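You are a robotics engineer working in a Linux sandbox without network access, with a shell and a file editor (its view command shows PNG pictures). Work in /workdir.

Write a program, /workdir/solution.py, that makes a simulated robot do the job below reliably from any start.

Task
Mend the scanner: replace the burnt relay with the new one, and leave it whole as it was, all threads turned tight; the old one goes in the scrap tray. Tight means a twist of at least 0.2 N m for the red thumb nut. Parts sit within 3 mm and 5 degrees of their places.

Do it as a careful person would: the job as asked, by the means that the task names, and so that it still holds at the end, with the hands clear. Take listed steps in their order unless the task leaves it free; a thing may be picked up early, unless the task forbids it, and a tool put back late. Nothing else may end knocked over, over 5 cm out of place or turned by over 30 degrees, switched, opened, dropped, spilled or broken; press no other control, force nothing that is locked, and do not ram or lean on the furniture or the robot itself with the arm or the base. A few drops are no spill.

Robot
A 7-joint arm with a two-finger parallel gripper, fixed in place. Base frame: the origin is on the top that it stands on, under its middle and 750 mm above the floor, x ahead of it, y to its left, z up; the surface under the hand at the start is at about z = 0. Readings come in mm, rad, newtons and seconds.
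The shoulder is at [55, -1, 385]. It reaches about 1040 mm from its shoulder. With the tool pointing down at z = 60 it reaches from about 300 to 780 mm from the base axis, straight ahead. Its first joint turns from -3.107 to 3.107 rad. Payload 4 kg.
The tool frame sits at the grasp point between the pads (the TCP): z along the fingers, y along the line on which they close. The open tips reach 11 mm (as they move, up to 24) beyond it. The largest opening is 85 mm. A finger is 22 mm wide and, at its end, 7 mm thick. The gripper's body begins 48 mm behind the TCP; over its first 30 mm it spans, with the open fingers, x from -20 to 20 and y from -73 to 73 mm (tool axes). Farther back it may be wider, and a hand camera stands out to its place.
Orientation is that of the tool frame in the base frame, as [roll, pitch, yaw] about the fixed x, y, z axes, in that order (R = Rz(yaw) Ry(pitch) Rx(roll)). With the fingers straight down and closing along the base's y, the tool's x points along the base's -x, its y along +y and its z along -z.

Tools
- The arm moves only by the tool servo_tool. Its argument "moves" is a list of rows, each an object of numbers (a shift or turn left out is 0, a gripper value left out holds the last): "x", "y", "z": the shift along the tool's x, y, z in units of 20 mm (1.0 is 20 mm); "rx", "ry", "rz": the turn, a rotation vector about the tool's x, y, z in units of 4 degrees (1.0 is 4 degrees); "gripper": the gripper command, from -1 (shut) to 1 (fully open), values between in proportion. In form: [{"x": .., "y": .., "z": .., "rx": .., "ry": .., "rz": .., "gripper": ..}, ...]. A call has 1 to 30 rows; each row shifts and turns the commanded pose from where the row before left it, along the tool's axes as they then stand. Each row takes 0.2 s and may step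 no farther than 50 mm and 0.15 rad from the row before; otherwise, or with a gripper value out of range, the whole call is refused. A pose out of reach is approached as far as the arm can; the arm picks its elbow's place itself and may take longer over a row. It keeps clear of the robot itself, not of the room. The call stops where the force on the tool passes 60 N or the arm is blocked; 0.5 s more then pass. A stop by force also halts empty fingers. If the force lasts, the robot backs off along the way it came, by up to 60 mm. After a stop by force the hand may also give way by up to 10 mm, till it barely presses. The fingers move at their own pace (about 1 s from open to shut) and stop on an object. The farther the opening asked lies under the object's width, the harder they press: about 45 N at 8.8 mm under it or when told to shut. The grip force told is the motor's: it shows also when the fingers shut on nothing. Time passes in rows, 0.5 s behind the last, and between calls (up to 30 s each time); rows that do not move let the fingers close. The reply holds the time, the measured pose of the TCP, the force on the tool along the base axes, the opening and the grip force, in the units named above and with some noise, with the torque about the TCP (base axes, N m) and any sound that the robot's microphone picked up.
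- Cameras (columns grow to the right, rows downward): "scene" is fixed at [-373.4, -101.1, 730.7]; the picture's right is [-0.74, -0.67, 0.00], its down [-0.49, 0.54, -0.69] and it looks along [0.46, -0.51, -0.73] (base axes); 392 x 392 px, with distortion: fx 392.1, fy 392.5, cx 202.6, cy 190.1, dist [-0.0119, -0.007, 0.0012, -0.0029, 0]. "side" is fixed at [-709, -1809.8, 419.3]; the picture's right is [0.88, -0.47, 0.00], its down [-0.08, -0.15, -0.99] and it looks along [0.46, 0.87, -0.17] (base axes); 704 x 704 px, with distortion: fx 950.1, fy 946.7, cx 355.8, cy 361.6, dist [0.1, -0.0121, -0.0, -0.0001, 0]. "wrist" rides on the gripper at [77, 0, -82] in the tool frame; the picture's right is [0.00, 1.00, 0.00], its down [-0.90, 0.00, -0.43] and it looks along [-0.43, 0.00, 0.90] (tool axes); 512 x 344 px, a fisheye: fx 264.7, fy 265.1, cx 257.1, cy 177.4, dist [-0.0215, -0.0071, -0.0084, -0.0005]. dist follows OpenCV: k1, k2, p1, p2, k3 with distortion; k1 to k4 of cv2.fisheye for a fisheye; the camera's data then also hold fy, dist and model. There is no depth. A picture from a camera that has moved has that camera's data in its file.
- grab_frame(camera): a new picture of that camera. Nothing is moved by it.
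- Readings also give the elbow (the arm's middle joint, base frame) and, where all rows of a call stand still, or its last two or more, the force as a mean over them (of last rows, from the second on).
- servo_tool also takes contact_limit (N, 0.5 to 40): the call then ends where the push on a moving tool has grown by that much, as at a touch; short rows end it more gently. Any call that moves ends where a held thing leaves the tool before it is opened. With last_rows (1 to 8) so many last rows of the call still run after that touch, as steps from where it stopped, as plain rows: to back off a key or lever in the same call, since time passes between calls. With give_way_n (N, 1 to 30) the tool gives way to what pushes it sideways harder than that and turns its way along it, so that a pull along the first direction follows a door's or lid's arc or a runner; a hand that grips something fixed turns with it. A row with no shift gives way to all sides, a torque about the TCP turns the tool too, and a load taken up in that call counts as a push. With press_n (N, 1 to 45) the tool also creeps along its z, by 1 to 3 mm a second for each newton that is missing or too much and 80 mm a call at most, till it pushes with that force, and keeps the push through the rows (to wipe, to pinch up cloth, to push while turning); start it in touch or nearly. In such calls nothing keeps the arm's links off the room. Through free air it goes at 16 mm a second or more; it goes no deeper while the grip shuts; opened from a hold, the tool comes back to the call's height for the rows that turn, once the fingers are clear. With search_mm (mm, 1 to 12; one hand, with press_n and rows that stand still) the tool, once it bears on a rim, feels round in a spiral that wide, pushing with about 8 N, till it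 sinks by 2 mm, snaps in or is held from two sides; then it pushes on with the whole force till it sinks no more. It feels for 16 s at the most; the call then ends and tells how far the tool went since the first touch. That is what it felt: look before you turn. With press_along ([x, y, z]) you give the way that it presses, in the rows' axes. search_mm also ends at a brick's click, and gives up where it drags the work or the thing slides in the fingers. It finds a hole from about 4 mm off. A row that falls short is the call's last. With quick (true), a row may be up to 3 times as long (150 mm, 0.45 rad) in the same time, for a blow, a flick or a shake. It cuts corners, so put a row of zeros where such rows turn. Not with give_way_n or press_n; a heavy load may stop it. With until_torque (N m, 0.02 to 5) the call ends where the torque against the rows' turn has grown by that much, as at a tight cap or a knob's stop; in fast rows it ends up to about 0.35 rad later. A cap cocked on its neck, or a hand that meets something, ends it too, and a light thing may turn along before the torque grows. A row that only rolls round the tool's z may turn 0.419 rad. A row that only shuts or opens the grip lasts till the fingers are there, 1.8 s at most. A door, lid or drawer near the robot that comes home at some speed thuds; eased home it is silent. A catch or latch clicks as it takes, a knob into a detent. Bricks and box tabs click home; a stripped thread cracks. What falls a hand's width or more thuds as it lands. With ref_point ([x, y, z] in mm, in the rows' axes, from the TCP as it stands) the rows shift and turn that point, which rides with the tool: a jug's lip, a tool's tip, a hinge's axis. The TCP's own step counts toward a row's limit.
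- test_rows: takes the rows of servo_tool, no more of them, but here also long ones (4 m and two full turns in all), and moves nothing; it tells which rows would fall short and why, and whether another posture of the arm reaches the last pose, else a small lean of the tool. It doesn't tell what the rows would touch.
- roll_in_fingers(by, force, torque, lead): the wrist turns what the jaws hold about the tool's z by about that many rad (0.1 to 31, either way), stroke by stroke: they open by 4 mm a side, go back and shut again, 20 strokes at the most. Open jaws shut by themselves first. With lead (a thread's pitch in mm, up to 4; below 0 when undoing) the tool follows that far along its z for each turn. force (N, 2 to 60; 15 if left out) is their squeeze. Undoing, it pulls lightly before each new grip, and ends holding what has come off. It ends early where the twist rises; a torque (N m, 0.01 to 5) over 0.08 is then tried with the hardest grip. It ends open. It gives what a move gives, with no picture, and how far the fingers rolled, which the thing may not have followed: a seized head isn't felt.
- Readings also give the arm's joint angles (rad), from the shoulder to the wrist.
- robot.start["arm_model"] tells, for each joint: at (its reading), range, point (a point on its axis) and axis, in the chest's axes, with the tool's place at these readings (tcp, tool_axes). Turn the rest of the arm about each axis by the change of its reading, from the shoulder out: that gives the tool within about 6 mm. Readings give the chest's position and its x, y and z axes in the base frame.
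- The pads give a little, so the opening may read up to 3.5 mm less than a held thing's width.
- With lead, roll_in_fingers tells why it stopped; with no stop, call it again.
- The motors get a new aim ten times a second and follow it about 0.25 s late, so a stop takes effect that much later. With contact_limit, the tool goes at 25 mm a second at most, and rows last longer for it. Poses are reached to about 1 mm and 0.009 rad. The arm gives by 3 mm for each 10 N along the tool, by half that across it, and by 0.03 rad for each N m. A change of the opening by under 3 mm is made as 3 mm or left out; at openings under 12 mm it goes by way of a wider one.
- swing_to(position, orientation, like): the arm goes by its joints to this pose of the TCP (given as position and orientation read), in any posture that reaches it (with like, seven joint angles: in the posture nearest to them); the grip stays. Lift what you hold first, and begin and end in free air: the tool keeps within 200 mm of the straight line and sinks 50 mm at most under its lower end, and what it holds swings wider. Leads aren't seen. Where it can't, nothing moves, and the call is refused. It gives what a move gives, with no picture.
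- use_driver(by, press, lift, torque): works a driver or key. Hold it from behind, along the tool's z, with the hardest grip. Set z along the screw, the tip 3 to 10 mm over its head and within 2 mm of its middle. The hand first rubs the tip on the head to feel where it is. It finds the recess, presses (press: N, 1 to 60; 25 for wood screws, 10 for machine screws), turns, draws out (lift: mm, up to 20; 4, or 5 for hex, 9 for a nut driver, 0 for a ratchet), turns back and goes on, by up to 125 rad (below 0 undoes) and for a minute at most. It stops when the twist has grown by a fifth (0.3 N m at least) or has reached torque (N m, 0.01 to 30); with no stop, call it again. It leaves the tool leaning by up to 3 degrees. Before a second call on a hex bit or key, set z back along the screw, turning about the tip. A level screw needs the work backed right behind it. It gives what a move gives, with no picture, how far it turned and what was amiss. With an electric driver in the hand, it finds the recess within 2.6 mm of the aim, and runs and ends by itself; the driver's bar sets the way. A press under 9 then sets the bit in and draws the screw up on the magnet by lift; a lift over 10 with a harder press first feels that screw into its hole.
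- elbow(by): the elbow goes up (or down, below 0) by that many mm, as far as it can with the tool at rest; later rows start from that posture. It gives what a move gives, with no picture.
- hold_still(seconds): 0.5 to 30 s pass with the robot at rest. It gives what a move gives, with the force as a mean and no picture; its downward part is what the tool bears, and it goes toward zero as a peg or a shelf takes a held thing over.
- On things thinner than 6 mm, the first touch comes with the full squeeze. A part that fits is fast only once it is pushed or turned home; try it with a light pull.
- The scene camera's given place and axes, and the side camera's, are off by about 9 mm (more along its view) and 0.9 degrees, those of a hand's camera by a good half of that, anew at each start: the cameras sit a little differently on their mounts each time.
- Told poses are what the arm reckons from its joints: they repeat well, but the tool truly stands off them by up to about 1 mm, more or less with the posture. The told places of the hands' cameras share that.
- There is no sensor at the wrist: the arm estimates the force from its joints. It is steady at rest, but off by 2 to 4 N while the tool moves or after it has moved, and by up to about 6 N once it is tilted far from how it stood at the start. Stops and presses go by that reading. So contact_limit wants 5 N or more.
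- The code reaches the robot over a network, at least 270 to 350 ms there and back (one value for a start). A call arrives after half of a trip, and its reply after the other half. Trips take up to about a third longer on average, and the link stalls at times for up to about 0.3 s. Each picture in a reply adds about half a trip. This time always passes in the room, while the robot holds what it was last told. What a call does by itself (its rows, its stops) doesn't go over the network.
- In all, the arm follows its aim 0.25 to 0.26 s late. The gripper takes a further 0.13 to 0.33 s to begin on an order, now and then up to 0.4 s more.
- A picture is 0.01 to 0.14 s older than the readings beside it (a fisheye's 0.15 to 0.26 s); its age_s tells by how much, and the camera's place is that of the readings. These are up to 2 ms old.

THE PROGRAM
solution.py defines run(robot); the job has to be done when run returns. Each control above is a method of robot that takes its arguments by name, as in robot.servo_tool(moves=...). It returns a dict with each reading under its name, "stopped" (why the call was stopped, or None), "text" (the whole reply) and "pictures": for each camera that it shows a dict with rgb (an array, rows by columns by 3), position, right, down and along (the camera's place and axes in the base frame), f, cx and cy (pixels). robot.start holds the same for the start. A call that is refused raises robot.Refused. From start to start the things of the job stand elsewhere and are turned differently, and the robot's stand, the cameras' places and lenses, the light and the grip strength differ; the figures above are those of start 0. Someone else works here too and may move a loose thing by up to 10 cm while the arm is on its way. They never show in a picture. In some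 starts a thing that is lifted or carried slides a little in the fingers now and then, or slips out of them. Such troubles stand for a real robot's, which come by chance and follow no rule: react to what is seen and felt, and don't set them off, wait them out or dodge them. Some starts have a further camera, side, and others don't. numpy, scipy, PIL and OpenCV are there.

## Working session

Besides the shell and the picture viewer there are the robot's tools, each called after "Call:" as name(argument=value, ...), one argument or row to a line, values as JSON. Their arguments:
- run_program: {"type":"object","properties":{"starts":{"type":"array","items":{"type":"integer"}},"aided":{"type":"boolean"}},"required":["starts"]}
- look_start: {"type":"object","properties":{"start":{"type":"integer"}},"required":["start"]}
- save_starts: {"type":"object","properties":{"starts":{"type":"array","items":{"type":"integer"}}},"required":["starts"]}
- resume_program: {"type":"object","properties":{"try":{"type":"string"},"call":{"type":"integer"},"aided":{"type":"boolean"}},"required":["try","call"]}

Start 0 reads:
time: 0.0
position: [159.4, -447.7, 328.6]
orientation: [-3.141, 0.0, 3.14]
wrist_force: [0.0, 0.0, 0.0]
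torque: [0.0, 0.0, 0.0]
opening: 85.2
grip_force: 0.0
joint angles: [-1.293, 0.421, 0.091, 1.578, -0.04, 1.145, -1.751]
elbow: [102.0, -166.9, 769.1]
chest position: [-0.0, 0.1, 384.9]
chest axes: [[1.0, 0.0, 0.0], [0.0, 1.0, 0.0], [0.0, 0.0, 1.0]]
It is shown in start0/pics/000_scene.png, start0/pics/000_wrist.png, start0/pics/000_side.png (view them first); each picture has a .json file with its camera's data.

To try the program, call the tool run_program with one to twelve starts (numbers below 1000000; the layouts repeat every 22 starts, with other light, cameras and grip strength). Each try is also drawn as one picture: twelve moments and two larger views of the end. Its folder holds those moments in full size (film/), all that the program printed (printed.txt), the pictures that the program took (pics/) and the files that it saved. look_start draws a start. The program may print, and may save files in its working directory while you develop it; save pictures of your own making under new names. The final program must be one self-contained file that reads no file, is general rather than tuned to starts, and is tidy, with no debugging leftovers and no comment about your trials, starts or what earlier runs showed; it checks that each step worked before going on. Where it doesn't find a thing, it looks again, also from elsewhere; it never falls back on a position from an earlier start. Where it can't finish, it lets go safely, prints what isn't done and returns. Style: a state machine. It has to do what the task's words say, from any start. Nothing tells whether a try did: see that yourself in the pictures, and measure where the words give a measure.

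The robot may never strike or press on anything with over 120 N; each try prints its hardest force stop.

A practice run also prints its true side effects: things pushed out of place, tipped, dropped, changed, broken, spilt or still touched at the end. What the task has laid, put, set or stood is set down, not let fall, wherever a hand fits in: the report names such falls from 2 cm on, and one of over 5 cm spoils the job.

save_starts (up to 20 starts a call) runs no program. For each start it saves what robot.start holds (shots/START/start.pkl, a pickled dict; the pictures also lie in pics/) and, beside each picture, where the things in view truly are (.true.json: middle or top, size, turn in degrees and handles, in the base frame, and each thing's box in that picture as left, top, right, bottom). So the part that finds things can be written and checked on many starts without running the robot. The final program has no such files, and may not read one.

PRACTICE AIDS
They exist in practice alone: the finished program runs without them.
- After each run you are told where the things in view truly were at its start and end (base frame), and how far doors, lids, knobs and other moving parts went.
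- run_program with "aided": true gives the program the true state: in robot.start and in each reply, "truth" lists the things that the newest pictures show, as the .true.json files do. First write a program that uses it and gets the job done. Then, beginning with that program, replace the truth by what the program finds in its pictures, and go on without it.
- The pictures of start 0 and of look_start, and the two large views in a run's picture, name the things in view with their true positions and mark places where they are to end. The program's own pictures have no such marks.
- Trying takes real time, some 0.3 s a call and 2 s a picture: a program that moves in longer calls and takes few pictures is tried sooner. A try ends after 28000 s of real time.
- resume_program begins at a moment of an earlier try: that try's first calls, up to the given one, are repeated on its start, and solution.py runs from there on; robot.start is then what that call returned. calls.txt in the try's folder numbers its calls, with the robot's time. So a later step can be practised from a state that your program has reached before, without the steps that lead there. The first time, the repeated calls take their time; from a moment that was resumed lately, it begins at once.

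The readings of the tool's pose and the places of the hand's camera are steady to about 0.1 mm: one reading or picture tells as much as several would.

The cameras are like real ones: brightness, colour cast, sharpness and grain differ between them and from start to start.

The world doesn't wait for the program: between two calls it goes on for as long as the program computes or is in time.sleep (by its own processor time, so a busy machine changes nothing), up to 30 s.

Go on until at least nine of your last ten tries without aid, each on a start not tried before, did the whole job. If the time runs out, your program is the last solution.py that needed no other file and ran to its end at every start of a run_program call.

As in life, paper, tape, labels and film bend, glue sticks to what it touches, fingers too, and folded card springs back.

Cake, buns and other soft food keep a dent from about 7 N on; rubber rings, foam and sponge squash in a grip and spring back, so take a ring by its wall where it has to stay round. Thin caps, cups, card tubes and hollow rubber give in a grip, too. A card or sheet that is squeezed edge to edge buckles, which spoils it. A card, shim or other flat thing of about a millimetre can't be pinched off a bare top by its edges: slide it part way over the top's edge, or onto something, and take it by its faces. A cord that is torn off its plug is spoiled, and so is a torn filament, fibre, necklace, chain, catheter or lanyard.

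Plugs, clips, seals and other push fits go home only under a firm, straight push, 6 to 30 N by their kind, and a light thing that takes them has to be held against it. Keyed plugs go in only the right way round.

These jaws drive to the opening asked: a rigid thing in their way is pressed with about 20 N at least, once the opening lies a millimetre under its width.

```bash
cd /workdir; ls -laR . | head -50; for f in start0/pics/*.json; do echo $f; cat $f; echo; done; nproc; free -g; python3 -V; pip list 2>/dev/null
```

```text
.:
total 16
drwxr-xr-x  4 agent agent 4096 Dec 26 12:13 .
drwxr-xr-x 22 root  root  4096 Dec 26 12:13 ..
drwxr-xr-x  2 agent agent 4096 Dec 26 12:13 pics
drwxr-xr-x  3 agent agent 4096 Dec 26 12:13 start0

./pics:
total 8
drwxr-xr-x 2 agent agent 4096 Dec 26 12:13 .
drwxr-xr-x 4 agent agent 4096 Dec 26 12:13 ..

./start0:
total 12
drwxr-xr-x 3 agent agent 4096 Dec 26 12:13 .
drwxr-xr-x 4 agent agent 4096 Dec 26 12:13 ..
drwxr-xr-x 2 agent agent 4096 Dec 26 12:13 pics

./start0/pics:
total 1148
drwxr-xr-x 2 agent agent   4096 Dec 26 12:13 .
drwxr-xr-x 3 agent agent   4096 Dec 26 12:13 ..
-rw-r--r-- 1 agent agent    276 Jan  1  1970 000_scene.json
-rw-r--r-- 1 agent agent 261726 Jan  1  1970 000_scene.png
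-rw-r--r-- 1 agent agent    272 Jan  1  1970 000_side.json
-rw-r--r-- 1 agent agent 607662 Jan  1  1970 000_side.png
-rw-r--r-- 1 agent agent    271 Jan  1  1970 000_wrist.json
-rw-r--r-- 1 agent agent 280933 Jan  1  1970 000_wrist.png
start0/pics/000_scene.json
{"position": [-373.4, -101.1, 730.7], "right": [-0.7416, -0.6709, 0.0], "down": [-0.4868, 0.5381, -0.688], "along": [0.4616, -0.5102, -0.7257], "f": 392.1, "cx": 202.6, "cy": 190.1, "fy": 392.5, "dist": [-0.0119, -0.007, 0.0012, -0.0029, 0], "model": "radial", "age_s": 0.051}
start0/pics/000_side.json
{"position": [-709.0, -1809.8, 419.3], "right": [0.8826, -0.4701, 0.0], "down": [-0.0801, -0.1504, -0.9854], "along": [0.4632, 0.8697, -0.1704], "f": 950.1, "cx": 355.8, "cy": 361.6, "fy": 946.7, "dist": [0.1, -0.0121, -0.0, -0.0001, 0], "model": "radial", "age_s": 0.029}
start0/pics/000_wrist.json
{"position": [82.4, -447.9, 411.1], "right": [-0.0004, 1.0, 0.0004], "down": [0.9034, 0.0001, 0.4289], "along": [0.4289, 0.0006, -0.9034], "f": 264.7, "cx": 257.1, "cy": 177.4, "fy": 265.1, "dist": [-0.0215, -0.0071, -0.0084, -0.0005], "model": "fisheye", "age_s": 0.202}
2
               total        used        free      shared  buff/cache   available
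Mem:               3           0           3           0           0           3
Swap:              0           0           0
Python 3.13.15
```

View /workdir/start0/pics/000_scene.png

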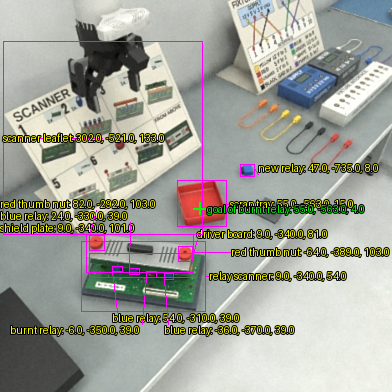

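View /workdir/start0/pics/000_wrist.png

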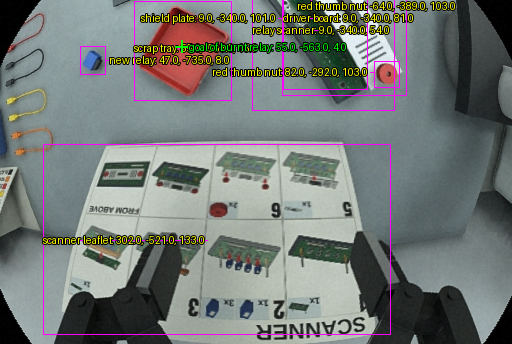

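View /workdir/start0/pics/000_side.png

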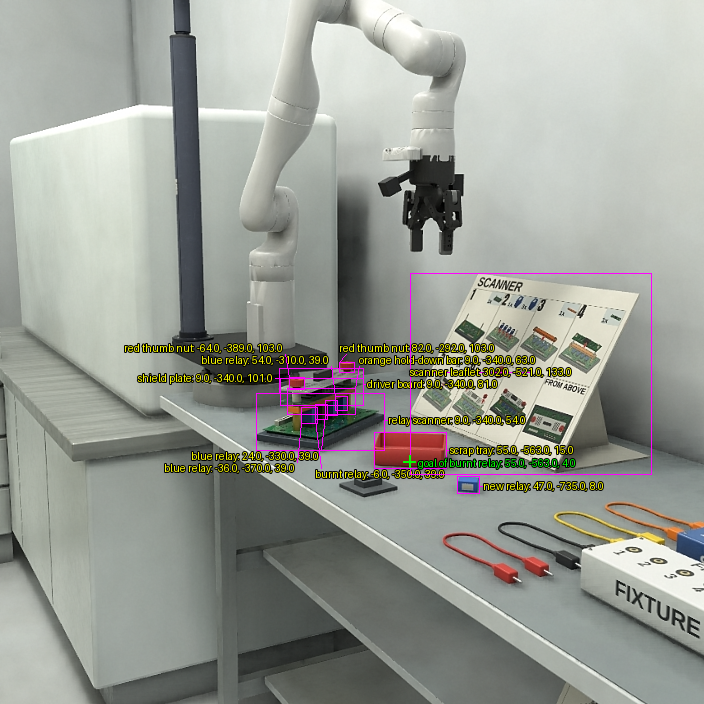

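Call:
save_starts(
  starts=[0,1,2,3,4,5,6,7,8,9,10,11,12,13,14,15,16,17,18,19],
)

```text
shots/0: start.pkl, pics/000_scene.true.json, pics/000_wrist.true.json, pics/000_side.true.json
shots/1: start.pkl, pics/000_scene.true.json, pics/000_wrist.true.json, pics/000_side.true.json
shots/2: start.pkl, pics/000_scene.true.json, pics/000_wrist.true.json, pics/000_side.true.json
shots/3: start.pkl, pics/000_scene.true.json, pics/000_wrist.true.json, pics/000_side.true.json
shots/4: start.pkl, pics/000_scene.true.json, pics/000_wrist.true.json, pics/000_side.true.json
shots/5: start.pkl, pics/000_scene.true.json, pics/000_wrist.true.json, pics/000_side.true.json
shots/6: start.pkl, pics/000_scene.true.json, pics/000_wrist.true.json, pics/000_side.true.json
shots/7: start.pkl, pics/000_scene.true.json, pics/000_wrist.true.json, pics/000_side.true.json
shots/8: start.pkl, pics/000_scene.true.json, pics/000_wrist.true.json, pics/000_side.true.json
shots/9: start.pkl, pics/000_scene.true.json, pics/000_wrist.true.json, pics/000_side.true.json
shots/10: start.pkl, pics/000_scene.true.json, pics/000_wrist.true.json, pics/000_side.true.json
shots/11: start.pkl, pics/000_scene.true.json, pics/000_wrist.true.json, pics/000_side.true.json
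shots/12: start.pkl, pics/000_scene.true.json, pics/000_wrist.true.json, pics/000_side.true.json
shots/13: start.pkl, pics/000_scene.true.json, pics/000_wrist.true.json, pics/000_side.true.json
shots/14: start.pkl, pics/000_scene.true.json, pics/000_wrist.true.json, pics/000_side.true.json
shots/15: start.pkl, pics/000_scene.true.json, pics/000_wrist.true.json, pics/000_side.true.json
shots/16: start.pkl, pics/000_scene.true.json, pics/000_wrist.true.json, pics/000_side.true.json
shots/17: start.pkl, pics/000_scene.true.json, pics/000_wrist.true.json, pics/000_side.true.json
shots/18: start.pkl, pics/000_scene.true.json, pics/000_wrist.true.json, pics/000_side.true.json
shots/19: start.pkl, pics/000_scene.true.json, pics/000_wrist.true.json, pics/000_side.true.json
```

Call:
save_starts(
  starts=[20,21,22,23,24,25,26,27,28,29,30,31,32,33,34,35,36,37,38,39],
)

```text
shots/20: start.pkl, pics/000_scene.true.json, pics/000_wrist.true.json, pics/000_side.true.json
shots/21: start.pkl, pics/000_scene.true.json, pics/000_wrist.true.json, pics/000_side.true.json
shots/22: start.pkl, pics/000_scene.true.json, pics/000_wrist.true.json, pics/000_side.true.json
shots/23: start.pkl, pics/000_scene.true.json, pics/000_wrist.true.json, pics/000_side.true.json
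shots/24: start.pkl, pics/000_scene.true.json, pics/000_wrist.true.json, pics/000_side.true.json
shots/25: start.pkl, pics/000_scene.true.json, pics/000_wrist.true.json, pics/000_side.true.json
shots/26: start.pkl, pics/000_scene.true.json, pics/000_wrist.true.json, pics/000_side.true.json
shots/27: start.pkl, pics/000_scene.true.json, pics/000_wrist.true.json, pics/000_side.true.json
shots/28: start.pkl, pics/000_scene.true.json, pics/000_wrist.true.json, pics/000_side.true.json
shots/29: start.pkl, pics/000_scene.true.json, pics/000_wrist.true.json, pics/000_side.true.json
shots/30: start.pkl, pics/000_scene.true.json, pics/000_wrist.true.json, pics/000_side.true.json
shots/31: start.pkl, pics/000_scene.true.json, pics/000_wrist.true.json, pics/000_side.true.json
shots/32: start.pkl, pics/000_scene.true.json, pics/000_wrist.true.json, pics/000_side.true.json
shots/33: start.pkl, pics/000_scene.true.json, pics/000_wrist.true.json, pics/000_side.true.json
shots/34: start.pkl, pics/000_scene.true.json, pics/000_wrist.true.json, pics/000_side.true.json
shots/35: start.pkl, pics/000_scene.true.json, pics/000_wrist.true.json, pics/000_side.true.json
shots/36: start.pkl, pics/000_scene.true.json, pics/000_wrist.true.json, pics/000_side.true.json
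shots/37: start.pkl, pics/000_scene.true.json, pics/000_wrist.true.json, pics/000_side.true.json
shots/38: start.pkl, pics/000_scene.true.json, pics/000_wrist.true.json, pics/000_side.true.json
shots/39: start.pkl, pics/000_scene.true.json, pics/000_wrist.true.json, pics/000_side.true.json
```

```bash
cd /workdir; ls -R shots/0; cat shots/0/pics/000_scene.true.json; echo; cat shots/0/pics/000_side.true.json; python3 -c "
import pickle
d=pickle.load(open('shots/0/start.pkl','rb'))
for k,v in d.items():
    if k=='pictures':
        for c,p in v.items():
            print(c,{a:(b if a!='rgb' else b.shape) for a,b in p.items()})
    else: print(k,repr(v))
"; python3 -c "import cv2,scipy,numpy,PIL;print(cv2.__version__,scipy.__version__,numpy.__version__,PIL.__version__)"; python3 -c "import matplotlib"
```

```text
shots/0:
pics
start.pkl

shots/0/pics:
000_scene.json
000_scene.png
000_scene.true.json
000_side.json
000_side.png
000_side.true.json
000_wrist.json
000_wrist.png
000_wrist.true.json
{"time_s": 0.0, "things": [{"name": "relay scanner", "centre": [9.0, -340.0, 54.0], "size": [236.0, 126.0, 107.0], "yaw": -146.0, "tilt": 0, "foot_top_z": [0.0, 107.0], "box": [81, 241, 205, 311]}, {"name": "orange hold-down bar", "centre": [9.0, -340.0, 63.0], "size": [200.0, 22.0, 16.0], "yaw": -146.0, "tilt": 0, "foot_top_z": [55.0, 71.0]}, {"name": "driver board", "centre": [9.0, -340.0, 81.0], "size": [200.0, 54.0, 20.0], "yaw": -146.0, "tilt": 0, "foot_top_z": [71.0, 91.0], "box": [89, 253, 193, 277]}, {"name": "shield plate", "centre": [9.0, -340.0, 101.0], "size": [200.0, 56.0, 20.0], "yaw": -146.0, "tilt": 0, "foot_top_z": [91.0, 111.0], "box": [86, 234, 193, 272]}, {"name": "blue relay", "centre": [54.0, -310.0, 39.0], "size": [16.0, 28.0, 31.0], "yaw": -146.0, "tilt": 0,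 "foot_top_z": [23.0, 54.0], "box": [112, 266, 122, 271]}, {"name": "blue relay", "centre": [24.0, -330.0, 39.0], "size": [16.0, 28.0, 31.0], "yaw": -146.0, "tilt": 0, "foot_top_z": [23.0, 54.0], "box": [129, 268, 139, 274]}, {"name": "new relay", "centre": [47.0, -735.0, 8.0], "size": [16.0, 28.0, 31.0], "yaw": 50.0, "tilt": 90, "foot_top_z": [0.0, 16.0], "box": [240, 164, 254, 176]}, {"name": "blue relay", "centre": [-36.0, -370.0, 39.0], "size": [16.0, 28.0, 31.0], "yaw": -146.0, "tilt": 0, "foot_top_z": [23.0, 54.0], "box": [164, 273, 173, 279]}, {"name": "red thumb nut", "centre": [82.0, -292.0, 103.0], "size": [25.0, 25.0, 16.0], "yaw": -146.0, "tilt": 0, "foot_top_z": [95.0, 111.0], "box": [89, 235, 104, 250]}, {"name": "red thumb nut", "centre": [-64.0, -389.0, 103.0], "size": [25.0, 25.0, 16.0], "yaw": -146.0, "tilt": 0, "foot_top_z": [95.0, 111.0], "box": [178, 246, 192, 261]}, {"name": "burnt relay", "centre": [-6.0, -350.0, 39.0], "size": [16.0, 28.0, 31.0], "yaw": -146.0, "tilt": 0, "foot_top_z": [23.0, 54.0], "box": [146, 271, 156, 277]}, {"name": "scrap tray", "top": [55.0, -563.0, 4.0], "size": [104.0, 94.0], "yaw": 145.0}, {"name": "scanner leaflet", "centre": [302.0, -521.0, 133.0], "size": [420.0, 193.0, 265.0], "yaw": -90.0, "tilt": 0, "foot_top_z": [0.0, 265.0], "box": [3, 41, 202, 234]}, {"name": "scrap tray", "centre": [55.0, -563.0, 15.0], "size": [110.0, 100.0, 30.0], "yaw": 145.0, "tilt": 0, "foot_top_z": [0.0, 30.0], "box": [177, 180, 226, 226]}]}
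{"time_s": 0.0, "things": [{"name": "relay scanner", "centre": [9.0, -340.0, 54.0], "size": [236.0, 126.0, 107.0], "yaw": -146.0, "tilt": 0, "foot_top_z": [0.0, 107.0], "box": [256, 393, 384, 450]}, {"name": "orange hold-down bar", "centre": [9.0, -340.0, 63.0], "size": [200.0, 22.0, 16.0], "yaw": -146.0, "tilt": 0, "foot_top_z": [55.0, 71.0], "box": [287, 388, 355, 414]}, {"name": "driver board", "centre": [9.0, -340.0, 81.0], "size": [200.0, 54.0, 20.0], "yaw": -146.0, "tilt": 0, "foot_top_z": [71.0, 91.0], "box": [280, 378, 363, 405]}, {"name": "shield plate", "centre": [9.0, -340.0, 101.0], "size": [200.0, 56.0, 20.0], "yaw": -146.0, "tilt": 0, "foot_top_z": [91.0, 111.0], "box": [279, 368, 363, 393]}, {"name": "blue relay", "centre": [54.0, -310.0, 39.0], "size": [16.0, 28.0, 31.0], "yaw": -146.0, "tilt": 0, "foot_top_z": [23.0, 54.0], "box": [335, 396, 347, 410]}, {"name": "blue relay", "centre": [24.0, -330.0, 39.0], "size": [16.0, 28.0, 31.0], "yaw": -146.0, "tilt": 0, "foot_top_z": [23.0, 54.0], "box": [325, 400, 337, 415]}, {"name": "new relay", "centre": [47.0, -735.0, 8.0], "size": [16.0, 28.0, 31.0], "yaw": 50.0, "tilt": 90, "foot_top_z": [0.0, 16.0], "box": [457, 476, 479, 493]}, {"name": "blue relay", "centre": [-36.0, -370.0, 39.0], "size": [16.0, 28.0, 31.0], "yaw": -146.0, "tilt": 0, "foot_top_z": [23.0, 54.0], "box": [301, 407, 317, 423]}, {"name": "red thumb nut", "centre": [82.0, -292.0, 103.0], "size": [25.0, 25.0, 16.0], "yaw": -146.0, "tilt": 0, "foot_top_z": [95.0, 111.0], "box": [339, 362, 354, 372]}, {"name": "red thumb nut", "centre": [-64.0, -389.0, 103.0], "size": [25.0, 25.0, 16.0], "yaw": -146.0, "tilt": 0, "foot_top_z": [95.0, 111.0], "box": [289, 377, 304, 389]}, {"name": "burnt relay", "centre": [-6.0, -350.0, 39.0], "size": [16.0, 28.0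, 31.0], "yaw": -146.0, "tilt": 0, "foot_top_z": [23.0, 54.0], "box": [315, 404, 327, 419]}, {"name": "scrap tray", "top": [55.0, -563.0, 4.0], "size": [104.0, 94.0], "yaw": 145.0}, {"name": "scanner leaflet", "centre": [302.0, -521.0, 133.0], "size": [420.0, 193.0, 265.0], "yaw": -90.0, "tilt": 0, "foot_top_z": [0.0, 265.0], "box": [410, 273, 651, 474]}, {"name": "scrap tray", "centre": [55.0, -563.0, 15.0], "size": [110.0, 100.0, 30.0], "yaw": 145.0, "tilt": 0, "foot_top_z": [0.0, 30.0], "box": [374, 432, 446, 468]}]}stopped None
text 'time: 0.0\nposition: [159.4, -447.7, 328.6]\norientation: [-3.141, 0.0, 3.14]\nwrist_force: [0.0, 0.0, 0.0]\ntorque: [0.0, 0.0, 0.0]\nopening: 85.2\ngrip_force: 0.0\njoint angles: [-1.293, 0.421, 0.091, 1.578, -0.04, 1.145, -1.751]\nelbow: [102.0, -166.9, 769.1]\nchest position: [-0.0, 0.1, 384.9]\nchest axes: [[1.0, 0.0, 0.0], [0.0, 1.0, 0.0], [0.0, 0.0, 1.0]]'
time 0.0
position [159.4, -447.7, 328.6]
orientation [-3.141, 0.0, 3.14]
wrist_force [0.0, 0.0, 0.0]
torque [0.0, 0.0, 0.0]
opening 85.2
grip_force 0.0
joint angles [-1.293, 0.421, 0.091, 1.578, -0.04, 1.145, -1.751]
elbow [102.0, -166.9, 769.1]
chest position [-0.0, 0.1, 384.9]
chest axes [[1.0, 0.0, 0.0], [0.0, 1.0, 0.0], [0.0, 0.0, 1.0]]
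scene {'position': array([-373.4, -101.1,  730.7]), 'right': array([-0.7416, -0.6709,  0.    ]), 'down': array([-0.4868,  0.5381, -0.688 ]), 'along': array([ 0.4616, -0.5102, -0.7257]), 'f': 392.1, 'cx': 202.6, 'cy': 190.1, 'fy': 392.5, 'dist': array([-0.0119, -0.007 ,  0.0012, -0.0029,  0.    ]), 'model': 'radial', 'age_s': 0.051, 'rgb': (392, 392, 3)}
wrist {'position': array([  82.4, -447.9,  411.1]), 'right': array([-4.e-04,  1.e+00,  4.e-04]), 'down': array([9.034e-01, 1.000e-04, 4.289e-01]), 'along': array([ 4.289e-01,  6.000e-04, -9.034e-01]), 'f': 264.7, 'cx': 257.1, 'cy': 177.4, 'fy': 265.1, 'dist': array([-0.0215, -0.0071, -0.0084, -0.0005]), 'model': 'fisheye', 'age_s': 0.202, 'rgb': (344, 512, 3)}
side {'position': array([ -709. , -1809.8,   419.3]), 'right': array([ 0.8826, -0.4701,  0.    ]), 'down': array([-0.0801, -0.1504, -0.9854]), 'along': array([ 0.4632,  0.8697, -0.1704]), 'f': 950.1, 'cx': 355.8, 'cy': 361.6, 'fy': 946.7, 'dist': array([ 0.1   , -0.0121, -0.    , -0.0001,  0.    ]), 'model': 'radial', 'age_s': 0.029, 'rgb': (704, 704, 3)}
arm_model {'at': [-1.29259, 0.42132, 0.09111, 1.57795, -0.04067, 1.14441, -1.74987], 'range': [[-3.05433, 3.05433], [-2.19911, 2.19911], [-3.05433, 3.05433], [0.03491, 2.53073], [-3.05433, 3.05433], [-2.04204, 2.04204], [-3.05433, 3.05433]], 'point': [[60.0, 0.0, -128.3], [54.8, -1.5, 0.0], [72.3, -86.0, 192.0], [102.2, -167.5, 383.8], [142.1, -353.0, 297.3], [159.3, -447.9, 253.4], [159.5, -447.8, 86.0]], 'axis': [[0.0, 0.0, 1.0], [0.9615, 0.2746, 0.0], [-0.1123, 0.3933, -0.9125], [0.9804, 0.1936, -0.0372], [-0.1612, 0.896, 0.4138], [0.9842, 0.1772, -0.0002], [0.0002, -0.0002, 1.0]], 'slides': [False, False, False, False, False, False, False], 'tcp': [159.4, -447.8, -56.1], 'tool_axes': [[-1.0, 0.001, 0.0002], [0.001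, 1.0, 0.0002], [-0.0002, 0.0002, -1.0]]}
4.12.0 1.16.1 2.3.5 12.3.0Traceback (most recent call last):
  File "<string>", line 1, in <module>
    import matplotlib
ModuleNotFoundError: No module named 'matplotlib'
```

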